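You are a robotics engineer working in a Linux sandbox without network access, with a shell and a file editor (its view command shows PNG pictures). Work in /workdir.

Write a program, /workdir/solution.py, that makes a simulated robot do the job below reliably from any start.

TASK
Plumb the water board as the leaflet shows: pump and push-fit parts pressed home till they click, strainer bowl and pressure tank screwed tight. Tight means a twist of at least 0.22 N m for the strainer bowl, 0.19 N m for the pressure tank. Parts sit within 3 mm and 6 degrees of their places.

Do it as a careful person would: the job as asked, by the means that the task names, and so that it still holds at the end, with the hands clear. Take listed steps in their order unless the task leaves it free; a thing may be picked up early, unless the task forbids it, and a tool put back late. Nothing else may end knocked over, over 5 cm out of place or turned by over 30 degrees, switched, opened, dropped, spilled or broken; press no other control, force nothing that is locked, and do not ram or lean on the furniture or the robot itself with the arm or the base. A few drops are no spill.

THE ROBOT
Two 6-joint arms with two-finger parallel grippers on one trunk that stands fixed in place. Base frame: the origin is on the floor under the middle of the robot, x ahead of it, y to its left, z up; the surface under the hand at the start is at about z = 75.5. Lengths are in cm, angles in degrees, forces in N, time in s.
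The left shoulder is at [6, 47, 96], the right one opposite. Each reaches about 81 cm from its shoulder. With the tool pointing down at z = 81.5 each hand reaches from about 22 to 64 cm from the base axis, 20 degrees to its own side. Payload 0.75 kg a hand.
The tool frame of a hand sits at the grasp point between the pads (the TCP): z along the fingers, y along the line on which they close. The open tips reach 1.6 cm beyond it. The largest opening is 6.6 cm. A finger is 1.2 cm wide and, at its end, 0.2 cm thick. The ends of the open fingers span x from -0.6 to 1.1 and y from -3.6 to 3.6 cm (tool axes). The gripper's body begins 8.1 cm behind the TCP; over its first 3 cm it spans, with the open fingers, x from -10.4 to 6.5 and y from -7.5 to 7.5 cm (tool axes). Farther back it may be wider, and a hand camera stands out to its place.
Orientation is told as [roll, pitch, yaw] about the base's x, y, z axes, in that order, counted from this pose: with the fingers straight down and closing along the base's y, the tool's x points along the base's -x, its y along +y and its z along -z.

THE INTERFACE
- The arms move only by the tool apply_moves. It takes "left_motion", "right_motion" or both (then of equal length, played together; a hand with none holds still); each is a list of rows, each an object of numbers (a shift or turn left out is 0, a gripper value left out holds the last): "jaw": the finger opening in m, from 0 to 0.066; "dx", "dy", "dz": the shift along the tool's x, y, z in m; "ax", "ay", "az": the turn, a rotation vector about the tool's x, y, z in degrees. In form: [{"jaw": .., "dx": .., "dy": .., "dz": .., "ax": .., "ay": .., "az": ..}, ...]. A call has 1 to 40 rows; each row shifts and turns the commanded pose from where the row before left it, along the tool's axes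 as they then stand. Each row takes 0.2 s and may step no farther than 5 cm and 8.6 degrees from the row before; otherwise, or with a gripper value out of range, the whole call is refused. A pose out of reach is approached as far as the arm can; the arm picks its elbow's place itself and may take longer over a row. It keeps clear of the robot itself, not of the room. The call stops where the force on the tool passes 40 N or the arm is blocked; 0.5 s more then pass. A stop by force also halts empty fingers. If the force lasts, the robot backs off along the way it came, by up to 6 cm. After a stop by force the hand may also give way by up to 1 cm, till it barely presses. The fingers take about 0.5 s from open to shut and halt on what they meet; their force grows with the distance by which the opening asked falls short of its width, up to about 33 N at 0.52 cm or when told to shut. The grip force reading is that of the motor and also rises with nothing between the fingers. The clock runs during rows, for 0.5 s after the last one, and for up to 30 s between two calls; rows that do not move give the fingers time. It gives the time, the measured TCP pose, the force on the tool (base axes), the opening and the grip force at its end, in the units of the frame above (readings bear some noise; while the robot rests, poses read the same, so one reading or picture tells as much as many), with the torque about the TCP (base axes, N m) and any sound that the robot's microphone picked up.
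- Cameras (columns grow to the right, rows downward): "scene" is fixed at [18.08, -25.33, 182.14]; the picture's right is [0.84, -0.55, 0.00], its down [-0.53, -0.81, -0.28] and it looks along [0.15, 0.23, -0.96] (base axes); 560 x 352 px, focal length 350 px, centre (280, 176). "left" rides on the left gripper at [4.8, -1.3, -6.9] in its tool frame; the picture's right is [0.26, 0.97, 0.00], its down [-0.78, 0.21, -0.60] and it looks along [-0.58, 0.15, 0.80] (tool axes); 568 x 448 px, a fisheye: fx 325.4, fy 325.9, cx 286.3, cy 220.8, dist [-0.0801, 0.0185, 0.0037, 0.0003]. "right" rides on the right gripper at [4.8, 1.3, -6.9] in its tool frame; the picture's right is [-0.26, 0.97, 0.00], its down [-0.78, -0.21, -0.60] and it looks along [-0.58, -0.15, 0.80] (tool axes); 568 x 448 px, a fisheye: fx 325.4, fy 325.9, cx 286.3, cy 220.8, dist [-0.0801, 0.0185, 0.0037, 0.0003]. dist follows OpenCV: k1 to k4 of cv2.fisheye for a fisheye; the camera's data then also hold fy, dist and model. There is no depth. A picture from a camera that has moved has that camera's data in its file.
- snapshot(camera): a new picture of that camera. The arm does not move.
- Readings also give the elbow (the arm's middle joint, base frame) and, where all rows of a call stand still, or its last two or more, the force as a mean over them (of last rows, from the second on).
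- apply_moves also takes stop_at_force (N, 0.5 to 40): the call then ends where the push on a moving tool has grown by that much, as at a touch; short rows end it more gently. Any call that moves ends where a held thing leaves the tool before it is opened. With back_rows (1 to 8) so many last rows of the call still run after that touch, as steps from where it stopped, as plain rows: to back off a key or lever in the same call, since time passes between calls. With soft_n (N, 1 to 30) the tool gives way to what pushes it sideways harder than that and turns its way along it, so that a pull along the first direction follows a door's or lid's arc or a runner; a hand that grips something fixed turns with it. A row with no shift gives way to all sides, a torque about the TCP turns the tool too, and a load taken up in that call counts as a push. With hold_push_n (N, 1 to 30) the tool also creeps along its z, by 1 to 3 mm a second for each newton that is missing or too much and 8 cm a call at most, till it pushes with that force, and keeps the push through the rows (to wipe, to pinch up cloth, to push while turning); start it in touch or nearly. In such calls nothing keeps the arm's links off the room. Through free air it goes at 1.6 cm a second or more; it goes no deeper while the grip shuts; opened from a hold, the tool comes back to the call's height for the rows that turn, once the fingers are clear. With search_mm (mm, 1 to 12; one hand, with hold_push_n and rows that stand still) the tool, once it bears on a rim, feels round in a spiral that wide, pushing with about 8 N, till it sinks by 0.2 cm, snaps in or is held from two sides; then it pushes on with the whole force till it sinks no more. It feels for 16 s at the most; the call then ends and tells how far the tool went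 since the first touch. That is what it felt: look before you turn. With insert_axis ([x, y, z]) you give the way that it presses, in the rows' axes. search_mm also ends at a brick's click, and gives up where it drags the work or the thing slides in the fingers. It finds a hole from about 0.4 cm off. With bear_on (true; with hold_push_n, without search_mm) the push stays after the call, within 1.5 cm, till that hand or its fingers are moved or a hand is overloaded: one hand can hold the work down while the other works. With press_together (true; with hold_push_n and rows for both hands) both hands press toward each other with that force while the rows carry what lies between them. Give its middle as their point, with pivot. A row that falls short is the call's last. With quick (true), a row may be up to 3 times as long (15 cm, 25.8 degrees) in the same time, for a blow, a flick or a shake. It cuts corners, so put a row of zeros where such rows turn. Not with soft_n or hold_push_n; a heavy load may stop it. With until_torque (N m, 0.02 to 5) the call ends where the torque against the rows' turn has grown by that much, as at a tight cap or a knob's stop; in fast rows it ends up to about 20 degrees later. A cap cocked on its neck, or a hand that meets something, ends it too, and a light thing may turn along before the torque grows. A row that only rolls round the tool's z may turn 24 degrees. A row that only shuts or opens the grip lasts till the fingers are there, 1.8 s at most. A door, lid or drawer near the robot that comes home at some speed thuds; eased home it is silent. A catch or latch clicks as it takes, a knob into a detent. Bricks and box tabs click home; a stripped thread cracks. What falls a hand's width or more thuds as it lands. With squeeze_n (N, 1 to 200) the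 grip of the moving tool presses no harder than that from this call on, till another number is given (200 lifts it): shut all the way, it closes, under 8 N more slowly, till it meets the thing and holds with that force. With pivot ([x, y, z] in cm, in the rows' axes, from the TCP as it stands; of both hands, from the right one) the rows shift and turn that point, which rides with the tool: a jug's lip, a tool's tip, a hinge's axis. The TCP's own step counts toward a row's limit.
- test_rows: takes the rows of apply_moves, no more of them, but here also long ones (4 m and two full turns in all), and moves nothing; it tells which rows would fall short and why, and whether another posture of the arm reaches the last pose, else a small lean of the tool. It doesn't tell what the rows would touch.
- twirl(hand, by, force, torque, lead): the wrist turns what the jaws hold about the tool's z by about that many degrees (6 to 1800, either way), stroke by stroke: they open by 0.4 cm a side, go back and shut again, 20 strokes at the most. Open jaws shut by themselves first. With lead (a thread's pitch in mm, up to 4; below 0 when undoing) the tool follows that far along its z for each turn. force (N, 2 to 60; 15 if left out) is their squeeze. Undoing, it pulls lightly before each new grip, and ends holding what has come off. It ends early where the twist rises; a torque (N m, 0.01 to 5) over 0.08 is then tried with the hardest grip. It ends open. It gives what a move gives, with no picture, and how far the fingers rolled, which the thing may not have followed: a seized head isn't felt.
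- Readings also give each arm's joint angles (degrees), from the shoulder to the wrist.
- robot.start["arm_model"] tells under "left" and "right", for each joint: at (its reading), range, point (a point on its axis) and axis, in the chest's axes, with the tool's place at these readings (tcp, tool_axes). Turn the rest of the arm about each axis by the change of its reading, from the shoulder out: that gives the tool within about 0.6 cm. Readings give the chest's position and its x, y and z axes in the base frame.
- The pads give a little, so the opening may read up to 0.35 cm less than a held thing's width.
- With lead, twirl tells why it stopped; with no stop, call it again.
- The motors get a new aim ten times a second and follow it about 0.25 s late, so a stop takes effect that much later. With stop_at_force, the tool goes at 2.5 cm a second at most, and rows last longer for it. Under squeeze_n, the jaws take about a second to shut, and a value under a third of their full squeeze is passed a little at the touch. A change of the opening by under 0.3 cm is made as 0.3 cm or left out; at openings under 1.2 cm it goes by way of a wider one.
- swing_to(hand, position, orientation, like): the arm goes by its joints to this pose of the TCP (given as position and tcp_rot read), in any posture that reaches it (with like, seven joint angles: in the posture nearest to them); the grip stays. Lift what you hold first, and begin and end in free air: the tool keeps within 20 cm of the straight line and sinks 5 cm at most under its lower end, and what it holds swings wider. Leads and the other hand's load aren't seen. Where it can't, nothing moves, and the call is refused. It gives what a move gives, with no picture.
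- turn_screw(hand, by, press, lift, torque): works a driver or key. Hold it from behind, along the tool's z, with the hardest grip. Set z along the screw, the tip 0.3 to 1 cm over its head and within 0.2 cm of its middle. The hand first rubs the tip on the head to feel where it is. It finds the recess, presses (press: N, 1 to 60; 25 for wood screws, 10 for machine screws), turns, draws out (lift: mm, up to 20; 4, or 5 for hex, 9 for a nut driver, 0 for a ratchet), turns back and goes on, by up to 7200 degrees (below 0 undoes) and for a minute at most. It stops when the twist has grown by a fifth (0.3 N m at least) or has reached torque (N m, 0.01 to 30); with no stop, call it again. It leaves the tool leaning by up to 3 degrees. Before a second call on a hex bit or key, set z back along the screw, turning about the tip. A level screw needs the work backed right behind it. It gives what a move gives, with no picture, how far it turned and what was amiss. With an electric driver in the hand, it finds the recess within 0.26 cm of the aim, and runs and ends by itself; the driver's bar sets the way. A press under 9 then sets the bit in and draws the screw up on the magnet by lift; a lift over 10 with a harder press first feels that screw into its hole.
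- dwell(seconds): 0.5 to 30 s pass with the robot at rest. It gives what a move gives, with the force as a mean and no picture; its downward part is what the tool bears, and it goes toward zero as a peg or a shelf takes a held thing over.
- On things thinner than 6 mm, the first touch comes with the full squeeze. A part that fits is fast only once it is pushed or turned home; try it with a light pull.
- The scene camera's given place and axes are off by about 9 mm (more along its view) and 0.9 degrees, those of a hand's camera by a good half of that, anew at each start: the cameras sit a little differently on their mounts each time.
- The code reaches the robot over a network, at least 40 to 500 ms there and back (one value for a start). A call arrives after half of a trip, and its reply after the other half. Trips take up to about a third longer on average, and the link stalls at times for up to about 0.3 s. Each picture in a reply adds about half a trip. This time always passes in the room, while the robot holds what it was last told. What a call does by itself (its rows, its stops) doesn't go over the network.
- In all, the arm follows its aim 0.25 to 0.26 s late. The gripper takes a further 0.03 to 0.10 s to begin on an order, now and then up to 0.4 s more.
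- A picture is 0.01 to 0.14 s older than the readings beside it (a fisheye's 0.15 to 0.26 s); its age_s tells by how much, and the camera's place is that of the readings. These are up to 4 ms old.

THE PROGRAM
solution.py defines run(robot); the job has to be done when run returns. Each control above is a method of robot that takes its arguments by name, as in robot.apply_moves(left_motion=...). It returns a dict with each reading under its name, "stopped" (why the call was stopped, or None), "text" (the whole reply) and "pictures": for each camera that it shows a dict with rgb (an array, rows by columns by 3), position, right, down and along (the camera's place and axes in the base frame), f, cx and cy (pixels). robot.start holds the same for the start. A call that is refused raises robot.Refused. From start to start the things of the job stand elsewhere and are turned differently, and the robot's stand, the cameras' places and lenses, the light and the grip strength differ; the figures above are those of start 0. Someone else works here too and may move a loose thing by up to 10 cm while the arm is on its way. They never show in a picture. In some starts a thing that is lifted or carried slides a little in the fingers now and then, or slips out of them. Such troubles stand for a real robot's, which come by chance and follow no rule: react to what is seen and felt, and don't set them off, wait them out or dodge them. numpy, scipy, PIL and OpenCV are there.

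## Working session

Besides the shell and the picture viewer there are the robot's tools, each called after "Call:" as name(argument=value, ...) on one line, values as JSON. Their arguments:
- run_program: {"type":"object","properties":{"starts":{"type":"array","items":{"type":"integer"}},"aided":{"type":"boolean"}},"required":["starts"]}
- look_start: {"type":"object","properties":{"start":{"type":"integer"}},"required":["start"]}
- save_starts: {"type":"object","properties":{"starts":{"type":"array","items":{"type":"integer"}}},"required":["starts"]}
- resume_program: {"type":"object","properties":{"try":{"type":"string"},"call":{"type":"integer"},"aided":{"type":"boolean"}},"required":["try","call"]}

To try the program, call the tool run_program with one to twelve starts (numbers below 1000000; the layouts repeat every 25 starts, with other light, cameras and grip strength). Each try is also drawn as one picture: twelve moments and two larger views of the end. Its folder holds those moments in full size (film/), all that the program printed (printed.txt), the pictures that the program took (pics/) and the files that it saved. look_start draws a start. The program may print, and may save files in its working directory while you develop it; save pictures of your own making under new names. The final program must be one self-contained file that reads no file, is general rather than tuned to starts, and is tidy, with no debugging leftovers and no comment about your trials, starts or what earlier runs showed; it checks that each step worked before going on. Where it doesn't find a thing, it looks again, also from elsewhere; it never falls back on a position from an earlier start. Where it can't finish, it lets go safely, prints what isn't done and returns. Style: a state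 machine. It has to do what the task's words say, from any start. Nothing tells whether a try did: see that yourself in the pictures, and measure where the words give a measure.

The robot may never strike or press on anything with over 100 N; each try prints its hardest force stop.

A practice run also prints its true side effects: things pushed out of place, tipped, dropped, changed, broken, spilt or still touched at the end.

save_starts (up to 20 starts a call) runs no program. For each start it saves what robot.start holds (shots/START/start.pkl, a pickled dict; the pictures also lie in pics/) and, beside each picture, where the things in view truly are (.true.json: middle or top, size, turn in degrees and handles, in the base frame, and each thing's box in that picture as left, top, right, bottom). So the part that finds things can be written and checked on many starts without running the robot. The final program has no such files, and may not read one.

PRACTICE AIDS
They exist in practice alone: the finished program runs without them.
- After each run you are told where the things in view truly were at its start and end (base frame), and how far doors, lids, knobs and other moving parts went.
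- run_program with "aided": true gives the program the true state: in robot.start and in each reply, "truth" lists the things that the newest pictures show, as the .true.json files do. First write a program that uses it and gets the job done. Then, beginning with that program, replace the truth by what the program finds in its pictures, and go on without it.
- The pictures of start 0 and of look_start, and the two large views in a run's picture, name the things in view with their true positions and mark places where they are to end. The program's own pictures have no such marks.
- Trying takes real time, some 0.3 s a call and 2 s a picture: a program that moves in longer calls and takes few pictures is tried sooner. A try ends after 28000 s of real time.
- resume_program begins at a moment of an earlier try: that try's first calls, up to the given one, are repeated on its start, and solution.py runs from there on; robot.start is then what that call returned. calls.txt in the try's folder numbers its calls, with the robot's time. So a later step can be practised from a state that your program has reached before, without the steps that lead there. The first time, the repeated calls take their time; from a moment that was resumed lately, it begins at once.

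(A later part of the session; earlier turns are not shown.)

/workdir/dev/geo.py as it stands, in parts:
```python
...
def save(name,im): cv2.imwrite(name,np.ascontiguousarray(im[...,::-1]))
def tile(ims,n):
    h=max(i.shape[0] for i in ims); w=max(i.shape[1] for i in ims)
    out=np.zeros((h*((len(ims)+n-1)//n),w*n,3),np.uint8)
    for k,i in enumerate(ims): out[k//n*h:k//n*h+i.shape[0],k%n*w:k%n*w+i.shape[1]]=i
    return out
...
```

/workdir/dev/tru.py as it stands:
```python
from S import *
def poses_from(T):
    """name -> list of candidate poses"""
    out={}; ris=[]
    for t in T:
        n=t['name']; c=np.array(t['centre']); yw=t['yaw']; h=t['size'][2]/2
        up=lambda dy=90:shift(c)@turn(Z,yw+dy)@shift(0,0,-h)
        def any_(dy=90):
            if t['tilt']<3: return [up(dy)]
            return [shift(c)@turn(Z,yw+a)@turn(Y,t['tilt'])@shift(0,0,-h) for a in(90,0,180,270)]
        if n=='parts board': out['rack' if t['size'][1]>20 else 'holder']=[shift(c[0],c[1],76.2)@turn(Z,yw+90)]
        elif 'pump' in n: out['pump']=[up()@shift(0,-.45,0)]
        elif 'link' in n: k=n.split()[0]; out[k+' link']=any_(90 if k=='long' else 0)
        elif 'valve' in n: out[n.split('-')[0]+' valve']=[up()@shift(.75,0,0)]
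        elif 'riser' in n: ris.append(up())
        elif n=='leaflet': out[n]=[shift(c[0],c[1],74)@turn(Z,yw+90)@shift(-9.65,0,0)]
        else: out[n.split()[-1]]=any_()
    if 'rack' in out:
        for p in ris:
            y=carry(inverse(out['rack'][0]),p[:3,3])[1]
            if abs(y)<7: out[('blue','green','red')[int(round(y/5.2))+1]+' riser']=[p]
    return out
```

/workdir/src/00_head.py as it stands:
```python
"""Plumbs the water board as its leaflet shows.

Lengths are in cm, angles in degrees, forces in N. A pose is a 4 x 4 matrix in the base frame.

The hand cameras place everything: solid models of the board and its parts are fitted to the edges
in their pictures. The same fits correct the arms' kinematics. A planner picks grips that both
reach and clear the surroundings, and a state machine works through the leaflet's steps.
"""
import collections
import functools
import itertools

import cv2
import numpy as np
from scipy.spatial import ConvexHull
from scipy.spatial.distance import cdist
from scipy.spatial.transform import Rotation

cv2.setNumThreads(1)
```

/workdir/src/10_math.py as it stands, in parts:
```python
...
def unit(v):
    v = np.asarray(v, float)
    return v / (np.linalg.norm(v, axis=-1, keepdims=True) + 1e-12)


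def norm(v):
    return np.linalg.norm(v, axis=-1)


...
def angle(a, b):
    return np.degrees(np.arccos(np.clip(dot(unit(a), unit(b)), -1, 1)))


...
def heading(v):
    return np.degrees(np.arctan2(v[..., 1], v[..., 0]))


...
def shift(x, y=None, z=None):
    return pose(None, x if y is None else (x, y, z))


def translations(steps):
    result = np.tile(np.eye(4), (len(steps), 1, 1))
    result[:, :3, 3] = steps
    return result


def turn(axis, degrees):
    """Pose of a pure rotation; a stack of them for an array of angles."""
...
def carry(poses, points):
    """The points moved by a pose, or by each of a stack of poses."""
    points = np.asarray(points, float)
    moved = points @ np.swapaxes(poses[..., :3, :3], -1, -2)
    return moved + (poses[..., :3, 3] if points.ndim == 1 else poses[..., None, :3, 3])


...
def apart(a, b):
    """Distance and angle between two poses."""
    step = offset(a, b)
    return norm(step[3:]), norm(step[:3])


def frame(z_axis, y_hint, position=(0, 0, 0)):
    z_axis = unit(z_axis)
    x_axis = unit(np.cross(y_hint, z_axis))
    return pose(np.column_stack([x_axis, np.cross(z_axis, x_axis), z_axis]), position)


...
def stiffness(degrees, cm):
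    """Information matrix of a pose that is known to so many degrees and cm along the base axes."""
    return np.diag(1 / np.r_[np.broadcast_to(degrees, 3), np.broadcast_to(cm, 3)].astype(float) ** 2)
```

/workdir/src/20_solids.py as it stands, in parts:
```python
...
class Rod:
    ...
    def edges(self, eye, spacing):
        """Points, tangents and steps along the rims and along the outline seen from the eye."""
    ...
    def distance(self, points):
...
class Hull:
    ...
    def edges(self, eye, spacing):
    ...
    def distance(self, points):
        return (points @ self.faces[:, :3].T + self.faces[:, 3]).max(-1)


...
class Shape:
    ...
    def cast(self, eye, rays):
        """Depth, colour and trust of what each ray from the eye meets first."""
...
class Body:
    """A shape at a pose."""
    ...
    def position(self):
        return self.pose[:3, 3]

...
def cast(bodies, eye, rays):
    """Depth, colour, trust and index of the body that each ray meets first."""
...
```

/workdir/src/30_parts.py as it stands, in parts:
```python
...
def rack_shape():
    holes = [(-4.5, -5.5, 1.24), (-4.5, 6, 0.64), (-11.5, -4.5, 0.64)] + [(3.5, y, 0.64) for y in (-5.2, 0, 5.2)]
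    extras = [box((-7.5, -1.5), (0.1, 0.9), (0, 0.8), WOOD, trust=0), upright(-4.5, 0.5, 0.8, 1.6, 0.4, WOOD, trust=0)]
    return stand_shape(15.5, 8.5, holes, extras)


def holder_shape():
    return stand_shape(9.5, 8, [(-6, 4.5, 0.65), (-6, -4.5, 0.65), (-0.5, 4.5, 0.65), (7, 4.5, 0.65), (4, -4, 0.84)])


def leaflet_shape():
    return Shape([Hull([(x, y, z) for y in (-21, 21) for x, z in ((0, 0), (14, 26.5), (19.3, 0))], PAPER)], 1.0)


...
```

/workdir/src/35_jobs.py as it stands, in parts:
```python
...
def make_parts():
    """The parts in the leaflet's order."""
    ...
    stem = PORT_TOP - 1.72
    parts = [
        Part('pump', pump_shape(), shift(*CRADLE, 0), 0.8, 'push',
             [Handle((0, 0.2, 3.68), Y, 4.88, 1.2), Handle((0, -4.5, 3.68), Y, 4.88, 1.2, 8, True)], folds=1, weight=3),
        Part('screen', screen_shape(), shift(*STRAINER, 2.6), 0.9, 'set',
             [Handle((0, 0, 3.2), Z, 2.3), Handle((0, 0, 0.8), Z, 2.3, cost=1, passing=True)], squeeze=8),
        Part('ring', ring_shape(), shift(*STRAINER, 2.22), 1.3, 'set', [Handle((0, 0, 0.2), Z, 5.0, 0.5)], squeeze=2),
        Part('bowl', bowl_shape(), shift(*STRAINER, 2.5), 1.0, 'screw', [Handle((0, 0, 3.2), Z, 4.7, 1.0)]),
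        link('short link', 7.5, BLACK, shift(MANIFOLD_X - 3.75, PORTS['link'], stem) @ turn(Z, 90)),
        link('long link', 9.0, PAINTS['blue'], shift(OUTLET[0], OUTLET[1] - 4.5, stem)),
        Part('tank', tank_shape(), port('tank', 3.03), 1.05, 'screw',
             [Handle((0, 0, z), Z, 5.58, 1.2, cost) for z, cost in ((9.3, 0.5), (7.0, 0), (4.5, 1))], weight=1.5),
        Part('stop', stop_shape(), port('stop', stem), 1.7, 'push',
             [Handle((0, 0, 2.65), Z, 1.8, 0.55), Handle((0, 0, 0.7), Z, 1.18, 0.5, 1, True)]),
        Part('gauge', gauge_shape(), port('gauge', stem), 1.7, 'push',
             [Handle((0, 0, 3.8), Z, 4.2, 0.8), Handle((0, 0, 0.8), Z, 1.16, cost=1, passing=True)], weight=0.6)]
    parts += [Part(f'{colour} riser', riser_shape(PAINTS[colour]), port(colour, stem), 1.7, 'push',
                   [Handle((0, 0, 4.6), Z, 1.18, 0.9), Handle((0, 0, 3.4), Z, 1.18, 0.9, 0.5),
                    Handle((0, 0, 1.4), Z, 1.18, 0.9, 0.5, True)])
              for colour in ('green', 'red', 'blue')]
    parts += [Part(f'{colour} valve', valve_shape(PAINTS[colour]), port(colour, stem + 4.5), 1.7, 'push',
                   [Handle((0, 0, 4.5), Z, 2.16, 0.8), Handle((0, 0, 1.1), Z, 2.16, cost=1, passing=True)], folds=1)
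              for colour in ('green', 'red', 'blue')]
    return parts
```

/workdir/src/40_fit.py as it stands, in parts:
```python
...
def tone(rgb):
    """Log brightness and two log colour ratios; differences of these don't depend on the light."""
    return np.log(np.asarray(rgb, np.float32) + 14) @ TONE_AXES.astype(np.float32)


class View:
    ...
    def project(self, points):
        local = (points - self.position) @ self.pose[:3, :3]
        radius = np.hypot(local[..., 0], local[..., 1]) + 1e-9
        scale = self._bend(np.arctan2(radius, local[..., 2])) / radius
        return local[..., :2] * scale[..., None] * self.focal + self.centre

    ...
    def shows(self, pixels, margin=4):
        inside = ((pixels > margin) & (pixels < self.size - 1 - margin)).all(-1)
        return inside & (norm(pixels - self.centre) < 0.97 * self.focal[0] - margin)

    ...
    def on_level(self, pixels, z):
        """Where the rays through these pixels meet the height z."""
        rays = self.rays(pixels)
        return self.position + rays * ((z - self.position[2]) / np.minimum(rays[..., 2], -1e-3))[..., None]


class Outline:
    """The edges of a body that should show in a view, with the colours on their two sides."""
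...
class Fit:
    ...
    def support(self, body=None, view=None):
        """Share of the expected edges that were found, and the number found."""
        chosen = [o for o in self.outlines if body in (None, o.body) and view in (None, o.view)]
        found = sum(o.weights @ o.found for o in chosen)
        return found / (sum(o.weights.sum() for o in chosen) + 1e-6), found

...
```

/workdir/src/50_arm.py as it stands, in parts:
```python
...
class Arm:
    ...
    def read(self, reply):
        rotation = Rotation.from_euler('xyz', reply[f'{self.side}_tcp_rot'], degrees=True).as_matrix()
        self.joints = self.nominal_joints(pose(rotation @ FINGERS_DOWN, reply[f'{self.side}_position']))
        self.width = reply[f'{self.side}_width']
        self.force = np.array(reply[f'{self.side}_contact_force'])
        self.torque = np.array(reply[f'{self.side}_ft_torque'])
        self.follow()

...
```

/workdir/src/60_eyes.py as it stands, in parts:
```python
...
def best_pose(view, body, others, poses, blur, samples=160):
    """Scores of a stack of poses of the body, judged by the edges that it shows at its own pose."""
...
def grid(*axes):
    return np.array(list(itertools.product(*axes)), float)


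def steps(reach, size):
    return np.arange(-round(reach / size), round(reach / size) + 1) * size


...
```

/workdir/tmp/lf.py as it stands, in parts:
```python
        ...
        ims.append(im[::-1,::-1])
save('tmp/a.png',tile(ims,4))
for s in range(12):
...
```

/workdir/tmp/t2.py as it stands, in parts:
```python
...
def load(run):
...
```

```bash
cd /workdir; cat > src/62_find.py <<'E'
# ---------------------------------------------------------------- finding things

CELL, CORNER, CELLS = 0.6, np.array([20.0, -70.0, TABLE + 0.2]), (112, 240, 16)


def resting_poses(part):
    """The ways in which a part can rest on a level surface, with its middle over the origin."""
    points, tilts = part.shape.edges(part.shape.middle + 1000 * Y)[0] - part.shape.middle, np.arange(-2, 183, 2)
    poses = []
    for spin in np.arange(0, 360 / part.folds, 90) if part.folds else [0]:
        turns = turn(Y, tilts) @ turn(Z, spin)
        heights = -carry(turns, points)[..., 2].min(1)
        for k in range(1, len(tilts) - 1):
            stable = heights[k] <= heights[max(k - 5, 0):k + 6].min()
            if stable and (spin == 0 or 0 < tilts[k] < 180):
                poses.append(shift(0, 0, heights[k]) @ turns[k] @ shift(-part.shape.middle))
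    return poses


def swatches(body, count=24):
    """Points spread just under a body's upper surface, and their colours."""
    spots = np.c_[grid(*2 * [np.linspace(-1, 1, 41) * body.shape.reach]), np.zeros(41 * 41)]
    found = []
    for way in [Z] + [unit(Z + side) for side in (X, Y, -X, -Y)]:
        eye = body.middle + 100 * way
        rays = unit(carry(frame(way, X + Y, body.middle), spots) - eye)
        depth, colour, _, index = cast([body], eye, rays)
        found.append(np.c_[eye + rays[index == 0] * (depth[index == 0, None] + 0.3), colour[index == 0]])
    found = np.vstack(found)
    return np.hsplit(found[np.random.default_rng(0).choice(len(found), count)], 2)


def alike(tones, wanted):
    """How much each tone is like the wanted one, from 0 to 1."""
    spread = 0.14 + 0.2 * norm(wanted[..., 1:] - tone(WOOD)[1:])
    return np.exp(-0.5 * (dot(tones[..., 1:] - wanted[..., 1:], tones[..., 1:] - wanted[..., 1:]) / spread ** 2
                          + ((tones[..., 0] - wanted[..., 0]) / 0.45) ** 2))


class Survey:
    """A set of views, searched for things that aren't among the known bodies."""

    def __init__(self, views, known):
        self.views, self.known = views, known

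    @functools.cached_property
    def evidence(self):
        """For each view: its tones, how unexplained they are, the cells that it sees and their pixels."""
        centres, evidence = CORNER + CELL * np.indices(CELLS).reshape(3, -1).T, []
        for view in self.views:
            columns, rows = view.size // 3
            pixels = grid(np.arange(rows), np.arange(columns))[:, ::-1] * 3 + 1
            rays = view.rays(pixels)
            depth, colour, trust, index = cast([*self.known, *view.hand], view.position, rays)
            tones = tone(cv2.resize(view.rgb[:3 * rows, :3 * columns], (columns, rows), interpolation=cv2.INTER_AREA))
            tones, level = tones.reshape(-1, 3), (view.on_level(pixels, TABLE) - CORNER) / CELL
            wood = (index < 0) & ((level > 0) & (level < CELLS))[:, :2].all(1) & (norm(tones - tone(WOOD)) < 0.7)
            if wood.sum() > 100:
                tones = tones - np.median(tones[wood], 0) + tone(WOOD)
            at = view.project(centres)
            cells = np.flatnonzero(view.shows(at))
            at = (at[cells] // 3).astype(np.int32) @ np.array([1, columns], np.int32)
            free = norm(centres[cells] - view.position) < depth[at] + 0.5
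            evidence.append((tones, 1 - alike(tones, tone(colour)), cells[free].astype(np.int32), at[free]))
        return evidence

    @functools.lru_cache(12)
    def volume(self, colour):
        """For each cell, how well the views agree that something new of this colour is there."""
        total, count = np.zeros(np.prod(CELLS), np.float32), np.full(np.prod(CELLS), 0.5, np.float32)
        for tones, new, cells, at in self.evidence:
            total[cells] += (alike(tones, tone(colour)) * new)[at]
            count[cells] += 1
        return total / count

    def guesses(self, part, count):
        """The poses at rest at which the part's colours agree best with the views."""
        places = np.indices(np.array(CELLS[:2]) - 16).reshape(2, -1).T + 8
        spots = np.c_[CORNER[:2] + CELL * places, np.full(len(places), TABLE + 0.5)]
        levels = np.full(len(places), TABLE)
        for body in self.known:
            if body.name in ('board', 'rack', 'holder'):
                levels[body.distance(spots, 1.0) < 0] = body.position[2]
        strides = np.array([CELLS[1] * CELLS[2], CELLS[2], 1])
        starts = places @ strides[:2] + np.round((levels - TABLE) / CELL).astype(int)
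        found = []
        for rest in resting_poses(part):
            points, colours = swatches(Body('guess', part.shape, rest))
            low = points[:, 2] < 7
            volumes = [self.volume(tuple(colour)) for colour in colours[low]]
            for yaw in np.arange(0, 360, 15) if part.folds or abs(rest[2, 2]) < 0.99 else [0]:
                jumps = np.maximum(np.round((carry(turn(Z, yaw), points[low]) - 0.2 * Z) / CELL), (-99, -99, 0)).astype(int)
                scores = np.mean([volume.take(starts + jump, mode='clip') for volume, jump in zip(volumes, jumps @ strides)], 0)
                for _ in range(3):
                    best = scores.argmax()
                    found.append((scores[best], shift(*spots[best, :2], levels[best]) @ turn(Z, yaw) @ rest))
                    scores[norm(spots - spots[best]) < 2] = 0
        chosen = []
        for _, guess in sorted(found, key=lambda item: -item[0]):
            marks = carry(guess, part.shape.marks)
            if (len(chosen) < count and all(unlikeness(part, guess, other) > 0.45 * part.shape.reach for other in chosen)
                    and all(np.mean(body.distance(marks, 0.0) < -0.4) < 0.1 for body in self.known)):
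                chosen.append(guess)
        return chosen

    def nearest(self, body, count):
        """The views that show most of the body's edges."""
        shown = [view for view in self.views if view.shows(view.project(carry(body.pose, body.shape.marks))).mean() > 0.3]
        shown = sorted(shown, key=lambda view: norm(view.position - body.middle))[:2 * count + 2]
        return sorted(shown, key=lambda view: -Outline(view, body, self.known).weights.sum())[:count]

    def check(self, body, guess, doubt):
        """Fits the body from the guess on; tells the share of its edges that were found."""
        body.pose = guess
        fit = Fit(self.nearest(body, 4), [body], {body: doubt}, self.known, spreads=(8, 4, 2.5, 1.8))
        share, count = fit.support()
        return share * count / (count + 5), body.pose

    def find_stand(self, stand, around):
        """Searches the neighbourhood of a pose for one of the big things that stay on the table."""
        stand.pose = around
        poses = np.concatenate([translations(grid(steps(12, 0.8), steps(12, 0.8), [0])) @ around @ turn(Z, yaw)
                                for yaw in steps(20, 4)])
        scores, found = sum(best_pose(view, stand, self.known, poses, 6, 100) for view in self.nearest(stand, 3)), []
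        for _ in range(3):
            guess = poses[np.argmax(scores)]
            scores = scores * (norm(poses[:, :3, 3] - guess[:3, 3]) > 2)
            found.append(self.check(stand, guess, stiffness((0.05, 0.05, 4), (1, 1, 0.05))))
        share, stand.pose = max(found, key=lambda item: item[0])
        return share

    def find_part(self, part, homes):
        """Tries the places where the part may be kept, then wherever its colours show."""
        found = [self.check(part, home, stiffness((2, 2, 10), 0.3)) for home in homes]
        if max([share for share, _ in found], default=0) < 0.7:
            found += [self.check(part, guess, stiffness((5, 5, 12), (0.8, 0.8, 0.3))) for guess in self.guesses(part, 6)]
        self.log = found
        share, part.pose = max(found, key=lambda item: item[0], default=(0, None))
        return share


def unlikeness(part, a, b):
    """How far the part's ends lie apart between two poses, apart from turns that don't show."""
    ends = part.shape.middle + part.shape.reach * np.array([Z, -Z, X * (part.folds == 1), Y * (part.folds == 1)])
    gap = norm(carry(a, ends) - carry(b, ends)).max()
    return max(gap, part.shape.reach * norm(np.cross(a[:3, 1], b[:3, 1]))) if part.folds == 2 else gap


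def homes(part, rack, holder):
    """The poses in which the two stands keep a part."""
    colour = part.name.split()[0]
    places = {'ring': (rack, -4.5, 0.5, 0.8, 0), 'bowl': (rack, -11.5, 4, 0, 0), 'tank': (holder, 4, -4, -1, 0),
              'long link': (holder, -6, 0, -1.7, 0), 'short link': (holder, 3.25, 4.5, -1.7, 90),
              f'{colour} riser': (rack, 3.5, {'blue': -5.2, 'red': 5.2}.get(colour, 0), -1.8, 0),
              f'{colour} valve': (rack, 11.5, {'red': -5.2, 'green': 5.2}.get(colour, 0), 0, 0)}
    if part.name not in places:
        return []
    stand, x, y, z, yaw = places[part.name]
    return [stand.pose @ shift(x, y, z) @ turn(Z, yaw)]
E
cat > tmp/t3.py <<'E'
import sys; sys.path.insert(0,'dev')
from S import *
from tru import poses_from
for s in eval(sys.argv[1]):
    rig,e,V,T=pickle.load(open(f'tmp/sv{s}.pkl','rb')); P=poses_from(T); b=e.board
    t=time.process_time()
    known=[b]; sv=Survey(V,known); out=[]
    st=[Body('rack',rack_shape()),Body('holder',holder_shape()),Body('leaflet',leaflet_shape())]
    for x,(dx,dy,z) in zip(st,((0,32,RACK_TOP),(11,-34,RACK_TOP),(24,0,TABLE))):
        sh=sv.find_stand(x,shift(b.position[0]+dx,b.position[1]+dy,z)); known.append(x)
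        out.append(f'{x.name} {sh:.2f} '+(f'{apart(x.pose,P[x.name][0])[0]:.2f}/{apart(x.pose,P[x.name][0])[1]:.1f}' if x.name in P else '?'))
    t1=time.process_time()
    for p in make_parts():
        sh=sv.find_part(p,homes(p,*st[:2]))
        err=min(unlikeness(p,p.pose,q) for q in P[p.name]) if p.name in P and p.pose is not None else -1
        second=max([x for x,q in sv.log if unlikeness(p,p.pose,q)>1],default=0)
        out.append(f'{p.name[:7]} {sh:.2f}({second:.2f}) {err:.2f}'+('!!' if err>.7 else ''))
        if sh>.4: known.append(p)
    print(s,'t %.1f %.1f'%(t1-t,time.process_time()-t1),' | '.join(out))
E
python3 - <<'E'
import sys; sys.path.insert(0,'/workdir/dev')
from S import *
for p in make_parts()[:10]+make_parts()[-1:]: print(p.name,[(round(angle(r[:3,2],Z)),round(r[2,0],1)) for r in resting_poses(p)])
E
python3 tmp/t3.py '[0,3]'
```

```text
pump [(0, np.float64(0.0)), (90, np.float64(-1.0)), (180, np.float64(-0.0)), (90, np.float64(-0.0)), (178, np.float64(-0.0)), (90, np.float64(1.0)), (90, np.float64(-0.0))]
screen [(0, np.float64(0.0)), (90, np.float64(-1.0)), (180, np.float64(-0.0))]
ring [(0, np.float64(0.0)), (180, np.float64(-0.0))]
bowl [(0, np.float64(0.0)), (96, np.float64(-1.0)), (132, np.float64(-0.7)), (180, np.float64(-0.0))]
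short link [(0, np.float64(0.0)), (90, np.float64(-1.0)), (180, np.float64(-0.0)), (90, np.float64(-0.0))]
long link [(0, np.float64(0.0)), (90, np.float64(-1.0)), (180, np.float64(-0.0)), (90, np.float64(-0.0))]
tank [(0, np.float64(0.0)), (90, np.float64(-1.0))]
stop [(0, np.float64(0.0)), (90, np.float64(-1.0)), (180, np.float64(-0.0))]
gauge [(0, np.float64(0.0)), (62, np.float64(-0.9)), (180, np.float64(-0.0))]
green riser [(0, np.float64(0.0)), (90, np.float64(-1.0)), (180, np.float64(-0.0))]
blue valve [(0, np.float64(0.0)), (90, np.float64(-1.0)), (98, np.float64(-0.0)), (116, np.float64(0.9)), (98, np.float64(-0.0))]
0 t 2.6 12.6 rack 0.75 0.35/0.4 | holder 0.67 0.61/0.5 | leaflet 0.42 0.40/0.9 | pump 0.09(0.05) 17.29!! | screen 0.09(0.09) 81.09!! | ring 0.81(0.00) 0.36 | bowl 0.30(0.24) 0.58 | short l 0.65(0.24) 0.68 | long li 0.80(0.00) 0.68 | tank 0.75(0.50) 0.67 | stop 0.67(0.45) 0.58 | gauge 0.83(0.04) 0.48 | green r 0.54(0.13) 0.41 | red ris 0.63(0.14) 0.28 | blue ri 0.41(0.26) 0.45 | green v 0.54(0.31) 0.57 | red val 0.62(0.15) 0.58 | blue va 0.49(0.13) 0.66
3 t 2.6 9.9 rack 0.75 0.37/0.1 | holder 0.69 0.41/0.1 | leaflet 0.47 0.34/0.1 | pump 0.14(0.09) 19.47!! | screen 0.24(0.22) 42.40!! | ring 0.86(0.00) 0.41 | bowl 0.60(0.36) 0.45 | short l 0.85(0.00) 0.42 | long li 0.33(0.32) 6.65!! | tank 0.80(0.56) 4.79!! | stop 0.52(0.44) 0.70 | gauge 0.89(0.06) 0.51 | green r 0.80(0.00) 0.45 | red ris 0.75(0.00) 0.44 | blue ri 0.63(0.23) 0.48 | green v 0.68(0.17) 0.56 | red val 0.68(0.21) 0.47 | blue va 0.73(0.00) 0.54
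```

```bash
cd /workdir; cat > tmp/t4.py <<'E'
import sys; sys.path.insert(0,'dev')
from S import *
from tru import poses_from
# tones at swatches under the true poses
acc={}
for s in range(12):
    rig,e,V,T=pickle.load(open(f'tmp/sv{s}.pkl','rb')); P=poses_from(T); b=e.board
    sv=Survey(V,[b]); ev=sv.evidence
    for p in make_parts():
        if p.name not in P or len(P[p.name])>1: continue
        p.pose=P[p.name][0]
        for v,(tones,new,_,_) in zip(V,ev):
            pts,col=swatches(p,40); px=v.project(pts); ok=v.shows(px)
            if not ok.any() or norm(v.position-p.middle)>45: continue
            d,c,t,i=cast([p]+v.hand,v.position,unit(pts[ok]-v.position))
            at=(px[ok]//3).astype(int)@[1,v.size[0]//3]
            for k in np.flatnonzero(i==0): acc.setdefault((p.name,tuple(c[k].astype(int))),[]).append(tones[at[k]])
for k,a in acc.items():
    if len(a)>60: a=np.array(a); print(k[0],[int(x) for x in k[1]],len(a),'model',tone(k[1]),'seen',np.median(a,0),'sd',(np.percentile(a,84,0)-np.percentile(a,16,0))/2)
print(tone(WOOD),tone(PALE_WOOD),tone(BROWN))
E
python3 tmp/t4.py
```

```text
pump [45, 100, 170] 374 model [ 4.68 -0.66  1.13] seen [ 4.84 -0.29  0.59] sd [0.42 0.24 0.45]
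pump [36, 34, 30] 860 model [ 3.86  0.04 -0.15] seen [ 4.29  0.1  -0.26] sd [0.43 0.07 0.16]
pump [228, 218, 203] 63 model [ 5.44  0.04 -0.12] seen [ 5.44  0.03 -0.16] sd [0.16 0.08 0.19]
screen [130, 105, 75] 662 model [ 4.75  0.19 -0.54] seen [ 4.72  0.2  -0.53] sd [0.38 0.07 0.19]
screen [140, 115, 85] 559 model [ 4.83  0.18 -0.49] seen [ 4.67  0.26 -0.75] sd [0.26 0.05 0.15]
screen [228, 218, 203] 384 model [ 5.44  0.04 -0.12] seen [ 5.03  0.18 -0.48] sd [0.3  0.08 0.22]
screen [200, 186, 168] 83 model [ 5.29  0.07 -0.18] seen [ 4.71  0.26 -0.73] sd [0.24 0.06 0.16]
ring [225, 70, 40] 2041 model [ 4.63  1.05 -1.35] seen [ 4.8   0.57 -1.05] sd [0.2  0.27 0.22]
bowl [175, 160, 125] 1863 model [ 5.11  0.08 -0.37] seen [ 5.1   0.19 -0.61] sd [0.11 0.04 0.12]
short link [228, 218, 203] 1181 model [ 5.44  0.04 -0.12] seen [ 5.35  0.1  -0.3 ] sd [0.31 0.06 0.17]
short link [36, 34, 30] 150 model [ 3.86  0.04 -0.15] seen [ 4.21  0.17 -0.43] sd [0.55 0.08 0.22]
long link [228, 218, 203] 944 model [ 5.44  0.04 -0.12] seen [ 5.37  0.09 -0.27] sd [0.23 0.06 0.16]
long link [45, 75, 150] 298 model [ 4.56 -0.41  1.14] seen [ 4.69 -0.17  0.54] sd [0.34 0.25 0.63]
gauge [240, 235, 228] 1392 model [ 5.51  0.02 -0.05] seen [ 5.4   0.08 -0.23] sd [0.14 0.05 0.1 ]
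gauge [150, 130, 100] 408 model [ 4.94  0.13 -0.42] seen [ 4.8   0.25 -0.73] sd [0.32 0.09 0.28]
green riser [17, 40, 15] 339 model [ 3.6  -0.55 -0.48] seen [ 4.45 -0.03 -0.72] sd [0.8  0.25 0.12]
green riser [50, 115, 45] 1899 model [ 4.37 -0.7  -0.6 ] seen [ 4.61  0.06 -0.79] sd [0.56 0.26 0.17]
red riser [185, 45, 35] 1369 model [ 4.42  1.22 -1.11] seen [ 4.7   0.55 -0.95] sd [0.58 0.48 0.42]
red riser [64, 15, 12] 255 model [ 3.66  0.99 -0.85] seen [ 4.45  0.71 -0.98] sd [0.76 0.49 0.32]
blue riser [15, 26, 52] 364 model [ 3.75 -0.32  0.93] seen [4.48 0.03 0.15] sd [0.59 0.16 0.54]
blue riser [45, 75, 150] 2053 model [ 4.56 -0.41  1.14] seen [ 4.58  0.11 -0.11] sd [0.51 0.17 0.6 ]
green valve [90, 142, 86] 475 model [ 4.77 -0.41 -0.34] seen [ 4.92  0.02 -0.48] sd [0.32 0.17 0.11]
green valve [50, 115, 45] 650 model [ 4.37 -0.7  -0.6 ] seen [ 4.36 -0.25 -0.65] sd [0.49 0.32 0.1 ]
green valve [80, 70, 58] 245 model [ 4.42  0.11 -0.29] seen [ 4.65  0.04 -0.47] sd [0.36 0.13 0.08]
green valve [228, 218, 203] 693 model [ 5.44  0.04 -0.12] seen [ 5.06  0.15 -0.5 ] sd [0.27 0.12 0.13]
red valve [198, 86, 78] 465 model [ 4.83  0.75 -0.64] seen [ 4.86  0.44 -0.66] sd [0.28 0.24 0.19]
red valve [185, 45, 35] 800 model [ 4.42  1.22 -1.11] seen [ 4.32  1.01 -1.12] sd [0.43 0.48 0.32]
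red valve [228, 218, 203] 842 model [ 5.44  0.04 -0.12] seen [ 5.03  0.21 -0.55] sd [0.27 0.15 0.16]
red valve [80, 70, 58] 252 model [ 4.42  0.11 -0.29] seen [ 4.69  0.41 -0.61] sd [0.27 0.22 0.2 ]
blue valve [86, 110, 170] 430 model [ 4.88 -0.22  0.7 ] seen [ 4.91  0.08 -0.12] sd [0.3  0.11 0.38]
blue valve [45, 75, 150] 698 model [ 4.56 -0.41  1.14] seen [ 4.43 -0.06  0.35] sd [0.39 0.21 0.57]
blue valve [80, 70, 58] 228 model [ 4.42  0.11 -0.29] seen [ 4.7   0.08 -0.12] sd [0.3  0.07 0.23]
blue valve [228, 218, 203] 709 model [ 5.44  0.04 -0.12] seen [ 5.03  0.15 -0.44] sd [0.27 0.08 0.28]
tank [45, 100, 170] 425 model [ 4.68 -0.66  1.13] seen [ 4.74 -0.35  0.63] sd [0.32 0.23 0.39]
tank [228, 218, 203] 153 model [ 5.44  0.04 -0.12] seen [ 5.08  0.13 -0.41] sd [0.17 0.04 0.11]
[ 5.04  0.24 -0.74] [ 5.28  0.15 -0.66] [ 4.48  0.26 -0.43]
```

```bash
cd /workdir; cat > tmp/t5.py <<'E'
import sys; sys.path.insert(0,'dev')
from S import *
from tru import poses_from
s=int(sys.argv[1])
rig,e,V,T=pickle.load(open(f'tmp/sv{s}.pkl','rb')); P=poses_from(T); b=e.board
known=[b]; sv=Survey(V,known)
st=[Body('rack',rack_shape()),Body('holder',holder_shape()),Body('leaflet',leaflet_shape())]
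for x,(dx,dy,z) in zip(st,((0,32,RACK_TOP),(11,-34,RACK_TOP),(24,0,TABLE))):
    sh=sv.find_stand(x,shift(b.position[0]+dx,b.position[1]+dy,z)); known.append(x)
ims=[]
for c,k in ((BLACK,5),(AZURE,5),(WHITE,2),(WHITE,6),(MESH,3),(YELLOW,1)):
    v=sv.volume(c).reshape(CELLS)[::-1,::-1,k]; ims.append(cv2.resize(np.repeat((v*255).astype(np.uint8)[...,None],3,2),None,fx=2.5,fy=2.5))
save('tmp/a.png',tile(ims,2))
for p in make_parts()[:2]:
    print(p.name,P[p.name][0][:3,3],[(np.round(carry(g,p.shape.middle),1),round(angle(g[:3,2],Z)),round(heading(g[:3,0]))) for g in sv.guesses(p,6)])
    print(sv.check(p,P[p.name][0],stiffness(5,1))[0])
E
python3 tmp/t5.py 0
```

```text
pump [ 32.25 -33.62  74.  ] [(array([ 30.2, -38.8,  81.6]), 90, -135), (array([ 66.8, -15.4,  81.6]), 90, -120), (array([ 67.4, -13.6,  81.6]), 90, -165), (array([ 32.6, -41.2,  81.6]), 90, -90), (array([ 35.6, -34.6,  81.6]), 90, 45), (array([ 33.8, -33.4,  81.6]), 90, 90)]
0.6479962330978618
screen [46.2 22.2 74. ] [(array([ 72.2, -55.6,  75.2]), 90, -150), (array([ 72.8, -56.2,  75.2]), 90, -105), (array([ 72.2, -55.6,  75.2]), 90, 180), (array([ 72.2, -56.2,  75.2]), 90, -90), (array([ 73.4, -55.6,  75.2]), 90, -45), (array([ 72.8, -55.6,  75.2]), 90, -15)]
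0.8099876596721315
```

View /workdir/tmp/a.png

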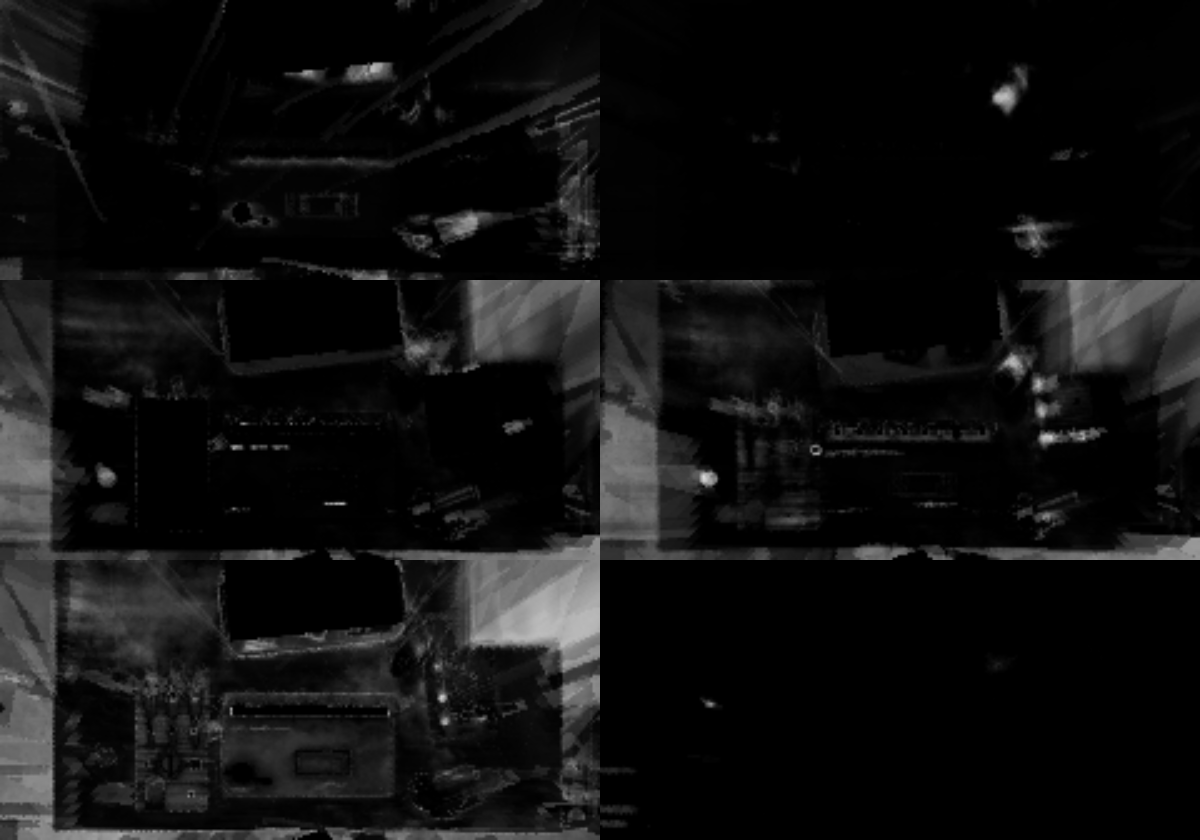

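```bash
cd /workdir; python3 - <<'E'
f='src/62_find.py'; s=open(f).read()
s=s.replace("""                poses.append(shift(0, 0, heights[k]) @ turns[k] @ shift(-part.shape.middle))
    return poses
""","""                poses.append((heights[k], shift(0, 0, heights[k]) @ turns[k] @ shift(-part.shape.middle)))
    lowest = min(height for height, _ in poses)
    return [rest for k, (height, rest) in enumerate(poses) if k == 0 or height < 1.5 * lowest]
""")
s=s.replace("""        return total / count
""","""        agreed = (total / count).reshape(CELLS)
        return (agreed - cv2.blur(agreed, (21, 21))).ravel()
""")
s=s.replace("""            volumes = [self.volume(tuple(colour)) for colour in colours[low]]
""","""            volumes = [self.volume(tuple(colour)) for colour in colours[low]]
            weights = np.minimum(norm(tone(colours[low]) - tone(WOOD)), 1) ** 2
""")
s=s.replace("""                scores = np.mean([volume.take(starts + jump, mode='clip') for volume, jump in zip(volumes, jumps @ strides)], 0)
                for _ in range(3):""","""                scores = np.average([volume.take(starts + jump, mode='clip')
                                     for volume, jump in zip(volumes, jumps @ strides)], 0, weights)
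                for _ in range(6):""")
s=s.replace("""        if max([share for share, _ in found], default=0) < 0.7:
            found += [self.check(part, guess, stiffness((5, 5, 12), (0.8, 0.8, 0.3))) for guess in self.guesses(part, 6)]
""","""        if max([share for share, _ in found], default=0) < 0.6:
            for rank, guess in enumerate(self.guesses(part, 16)):
                found.append(self.check(part, guess, stiffness((5, 5, 12), (0.8, 0.8, 0.3))))
                if rank > 2 and max(share for share, _ in found) > 0.6:
                    break
""")
open(f,'w').write(s)
f='tmp/t3.py'; s=open(f).read()
s=s.replace("err=min(unlikeness(p,p.pose,q) for q in P[p.name])","err=min(unlikeness(p,p.pose,q) if len(P[p.name])==1 else norm(carry(q,p.shape.middle)-p.middle) for q in P[p.name])")
s=s.replace("err>.7","err>1.2 or sh<.5").replace("out.append(f'{p.name[:7]}","if err>1.2 or sh<.6 or second>sh-.15: out.append(f'{p.name[:7]}")
s+="    pickle.dump({k.name:k.pose for k in known},open(f'tmp/fd{s}.pkl','wb'))\n"
open(f,'w').write(s)
E
(python3 tmp/t3.py 'range(6)' > tmp/o1 &  python3 tmp/t3.py 'range(6,12)' > tmp/o2; wait); cat tmp/o1 tmp/o2
```

```text
0 t 2.6 15.2 rack 0.75 0.35/0.4 | holder 0.67 0.61/0.5 | leaflet 0.42 0.40/0.9 | screen 0.41(0.34) 55.56!! | bowl 0.47(0.30) 13.67!! | gauge 0.36(0.24) 81.71!! | green r 0.54(0.30) 0.41 | blue ri 0.41(0.22) 0.45!! | green v 0.54(0.16) 0.57 | blue va 0.49(0.18) 0.66!!
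1 t 2.6 8.7 rack 0.87 0.10/0.4 | holder 0.76 0.12/0.2 | leaflet 0.57 0.39/0.1 | screen 0.39(0.38) 71.46!! | bowl 0.51(0.28) 0.46
2 t 2.5 8.3 rack 0.84 0.22/0.0 | holder 0.57 0.13/0.5 | leaflet 0.55 ? | screen 0.38(0.35) 52.47!! | bowl 0.50(0.46) 0.31!!
3 t 2.6 7.5 rack 0.75 0.37/0.1 | holder 0.69 0.41/0.1 | leaflet 0.47 0.34/0.1 | screen 0.35(0.22) 51.11!!
4 t 2.7 9.1 rack 0.78 0.56/0.5 | holder 0.84 0.73/0.4 | leaflet 0.57 ? | screen 0.28(0.28) 33.54!! | bowl 0.29(0.29) 0.81!!
5 t 2.6 10.6 rack 0.84 0.54/0.2 | holder 0.97 0.54/0.7 | leaflet 0.31 ? | screen 0.35(0.28) 47.18!! | bowl 0.46(0.30) 0.63!! | blue ri 0.47(0.21) 0.55!!
6 t 2.6 20.8 rack 0.84 0.41/0.4 | holder 0.41 0.23/0.1 | leaflet 0.43 0.94/0.3 | pump 0.54(0.16) 0.72 | screen 0.36(0.29) 89.98!! | bowl 0.45(0.25) 32.76!! | tank 0.59(0.16) 0.61 | stop 0.29(0.26) 0.51!! | gauge 0.38(0.27) 54.73!! | green r 0.34(0.23) 0.55!! | blue ri 0.63(0.34) 64.43!! | green v 0.58(0.24) 0.56 | blue va 0.55(0.23) 0.55
7 t 2.6 10.8 rack 0.80 1.04/0.5 | holder 0.72 0.77/0.5 | leaflet 0.48 ? | pump 0.57(0.15) 0.62 | ring 0.86(0.00) 1.23!! | short l 0.59(0.31) 0.87 | gauge 0.80(0.40) 1.42!! | green r 0.62(0.00) 1.34!! | red ris 0.74(0.00) 1.46!! | blue ri 0.62(0.54) 68.70!! | green v 0.63(0.00) 1.50!! | red val 0.61(0.00) 1.50!! | blue va 0.61(0.00) 1.47!!
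8 t 2.8 8.3 rack 0.83 0.37/0.0 | holder 0.63 0.37/0.2 | leaflet 0.50 ? | screen 0.25(0.23) 41.44!! | bowl 0.51(0.39) 0.33
9 t 2.7 8.3 rack 0.88 0.79/0.1 | holder 0.98 0.66/0.2 | leaflet 0.47 ? | screen 0.30(0.29) 42.24!!
10 t 2.6 8.2 rack 0.86 0.35/0.4 | holder 0.91 0.27/0.4 | leaflet 0.53 0.32/0.3 | screen 0.34(0.23) 60.43!!
11 t 2.8 11.6 rack 0.87 0.31/0.1 | holder 0.76 0.39/0.1 | leaflet 0.43 ? | screen 0.36(0.33) 47.27!! | bowl 0.52(0.18) 0.41 | short l 0.39(0.34) 0.31!!
```

```bash
cd /workdir; python3 - <<'E'
f='src/62_find.py'; s=open(f).read()
a=s.index("    @functools.lru_cache(12)"); b=s.index("    def guesses")
s=s[:a]+'''    def agreement(self, test):
        """The mean of a test over the views that see each cell."""
        total, count = np.zeros(np.prod(CELLS), np.float32), np.full(np.prod(CELLS), 0.5, np.float32)
        for tones, new, cells, at in self.evidence:
            total[cells] += test(tones, new)[at]
            count[cells] += 1
        return (total / count).reshape(CELLS)

    def volume(self, colour):
        """How much something new of this colour stands out at each cell over the table."""
        if colour not in self.volumes:
            agreed = self.agreement(lambda tones, new: alike(tones, tone(colour)) * new)
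            strange = cv2.medianBlur((255 * self.agreement(lambda _, new: new)[..., 0]).astype(np.uint8), 23) / 255
            on_table = np.clip(2 - 2.5 * strange, 0.4 * (norm(tone(colour) - tone(WOOD)) > 1), 1)
            self.volumes[colour] = ((agreed - cv2.blur(agreed, (21, 21))) * on_table[..., None]).astype(np.float32).ravel()
        return self.volumes[colour]

'''+s[b:]
s=s.replace("self.views, self.known = views, known","self.views, self.known, self.volumes = views, known, {}")
s=s.replace("def swatches(body, count=24)","def swatches(body, count=40)")
s=s.replace("""        fit = Fit(self.nearest(body, 4), [body], {body: doubt}, self.known, spreads=(8, 4, 2.5, 1.8))
""","""        views = [copy.copy(view) for view in self.nearest(body, 4)]
        fit = Fit(views, [body], {body: doubt} | dict.fromkeys(views, CAMERA), self.known, spreads=(8, 4, 2.5, 1.5))
""")
open(f,'w').write(s)
f='src/00_head.py'; s=open(f).read(); s=s.replace("import collections\n","import collections\nimport copy\n"); open(f,'w').write(s)
f='tmp/t3.py'; s=open(f).read()
s=s.replace("for p in make_parts():","for p in sorted(make_parts(),key=lambda p:(p.name=='screen',-p.shape.reach)):").replace("err>1.2","err>1.6")
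open(f,'w').write(s)
E
(python3 tmp/t3.py 'range(6)' > tmp/o1 &  python3 tmp/t3.py 'range(6,12)' > tmp/o2; wait); cat tmp/o1 tmp/o2 | cut -d'|' -f1,4-
```

```text
0 t 3.0 13.9 rack 0.85 0.33/0.3 | blue ri 0.74(0.71) 67.78!! | blue va 0.53(0.24) 0.55 | bowl 0.51(0.46) 13.80!! | gauge 0.50(0.40) 81.62!!
1 t 3.0 14.2 rack 0.87 0.07/0.4 | pump 0.15(0.10) 47.28!! | bowl 0.51(0.32) 0.44
2 t 3.1 11.7 rack 0.86 0.26/0.1 | bowl 0.49(0.48) 13.92!! | gauge 0.45(0.29) 72.37!! | screen 0.45(0.36) 50.64!!
3 t 3.0 8.9 rack 0.83 0.42/0.0 | screen 0.38(0.27) 51.09!!
4 t 3.2 11.2 rack 0.79 0.58/0.5 | bowl 0.41(0.39) 33.00!! | stop 0.71(0.59) 0.23 | screen 0.47(0.30) 18.35!!
5 t 3.5 17.6 rack 0.85 0.53/0.2 | pump 0.17(0.16) 43.15!! | blue ri 0.57(0.47) 45.55!! | bowl 0.47(0.34) 0.58!! | screen 0.33(0.17) 47.51!!
6 t 3.0 22.6 rack 0.84 0.41/0.3 | pump 0.57(0.27) 0.74 | green r 0.34(0.26) 0.55!! | blue ri 0.72(0.46) 67.15!! | green v 0.58(0.19) 0.58 | blue va 0.56(0.21) 0.53 | bowl 0.46(0.32) 32.63!! | gauge 0.31(0.29) 53.56!! | stop 0.30(0.26) 0.50!! | screen 0.49(0.48) 76.13!!
7 t 3.1 8.8 rack 0.84 1.09/0.4 | blue ri 0.80(0.76) 67.66!!
8 t 2.9 9.8 rack 0.84 0.35/0.0 | bowl 0.59(0.42) 0.22 | screen 0.36(0.34) 50.96!!
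9 t 3.1 11.3 rack 0.88 0.78/0.2 | screen 0.57(0.48) 41.13!!
10 t 3.2 9.7 rack 0.86 0.36/0.4 
11 t 3.2 15.1 rack 0.88 0.32/0.1 | bowl 0.56(0.42) 0.31 | gauge 0.86(0.72) 0.34 | screen 0.38(0.33) 51.31!!
```

```bash
cd /workdir; cat > tmp/t5.py <<'E'
import sys; sys.path.insert(0,'dev')
from S import *
from tru import poses_from
ims=[]
for s in eval(sys.argv[1]):
    rig,e,V,T=pickle.load(open(f'tmp/sv{s}.pkl','rb')); P=poses_from(T); b=e.board; F=pickle.load(open(f'tmp/fd{s}.pkl','rb'))
    known=[b,Body('rack',rack_shape(),F['rack']),Body('holder',holder_shape(),F['holder']),Body('leaflet',leaflet_shape(),F['leaflet'])]; sv=Survey(V,known)
    for v in (sv.agreement(lambda _, new: new)[...,0],sv.volume(WHITE).reshape(CELLS)[...,6]*2,sv.volume(BLACK).reshape(CELLS)[...,5]):
        v=np.clip(v,0,1)[::-1,::-1]; im=cv2.resize(np.repeat((v*255).astype(np.uint8)[...,None],3,2),None,fx=2.5,fy=2.5)
        c=(np.array(CELLS[:2])-1-(P['screen'][0][:2,3]-CORNER[:2])/CELL)*2.5; cv2.circle(im,(int(c[1]),int(c[0])),14,(255,0,0)); ims.append(im)
save('tmp/a.png',tile(ims,3))
E
python3 tmp/t5.py '[0,1,3,6]'
```

```text
(no output)
```

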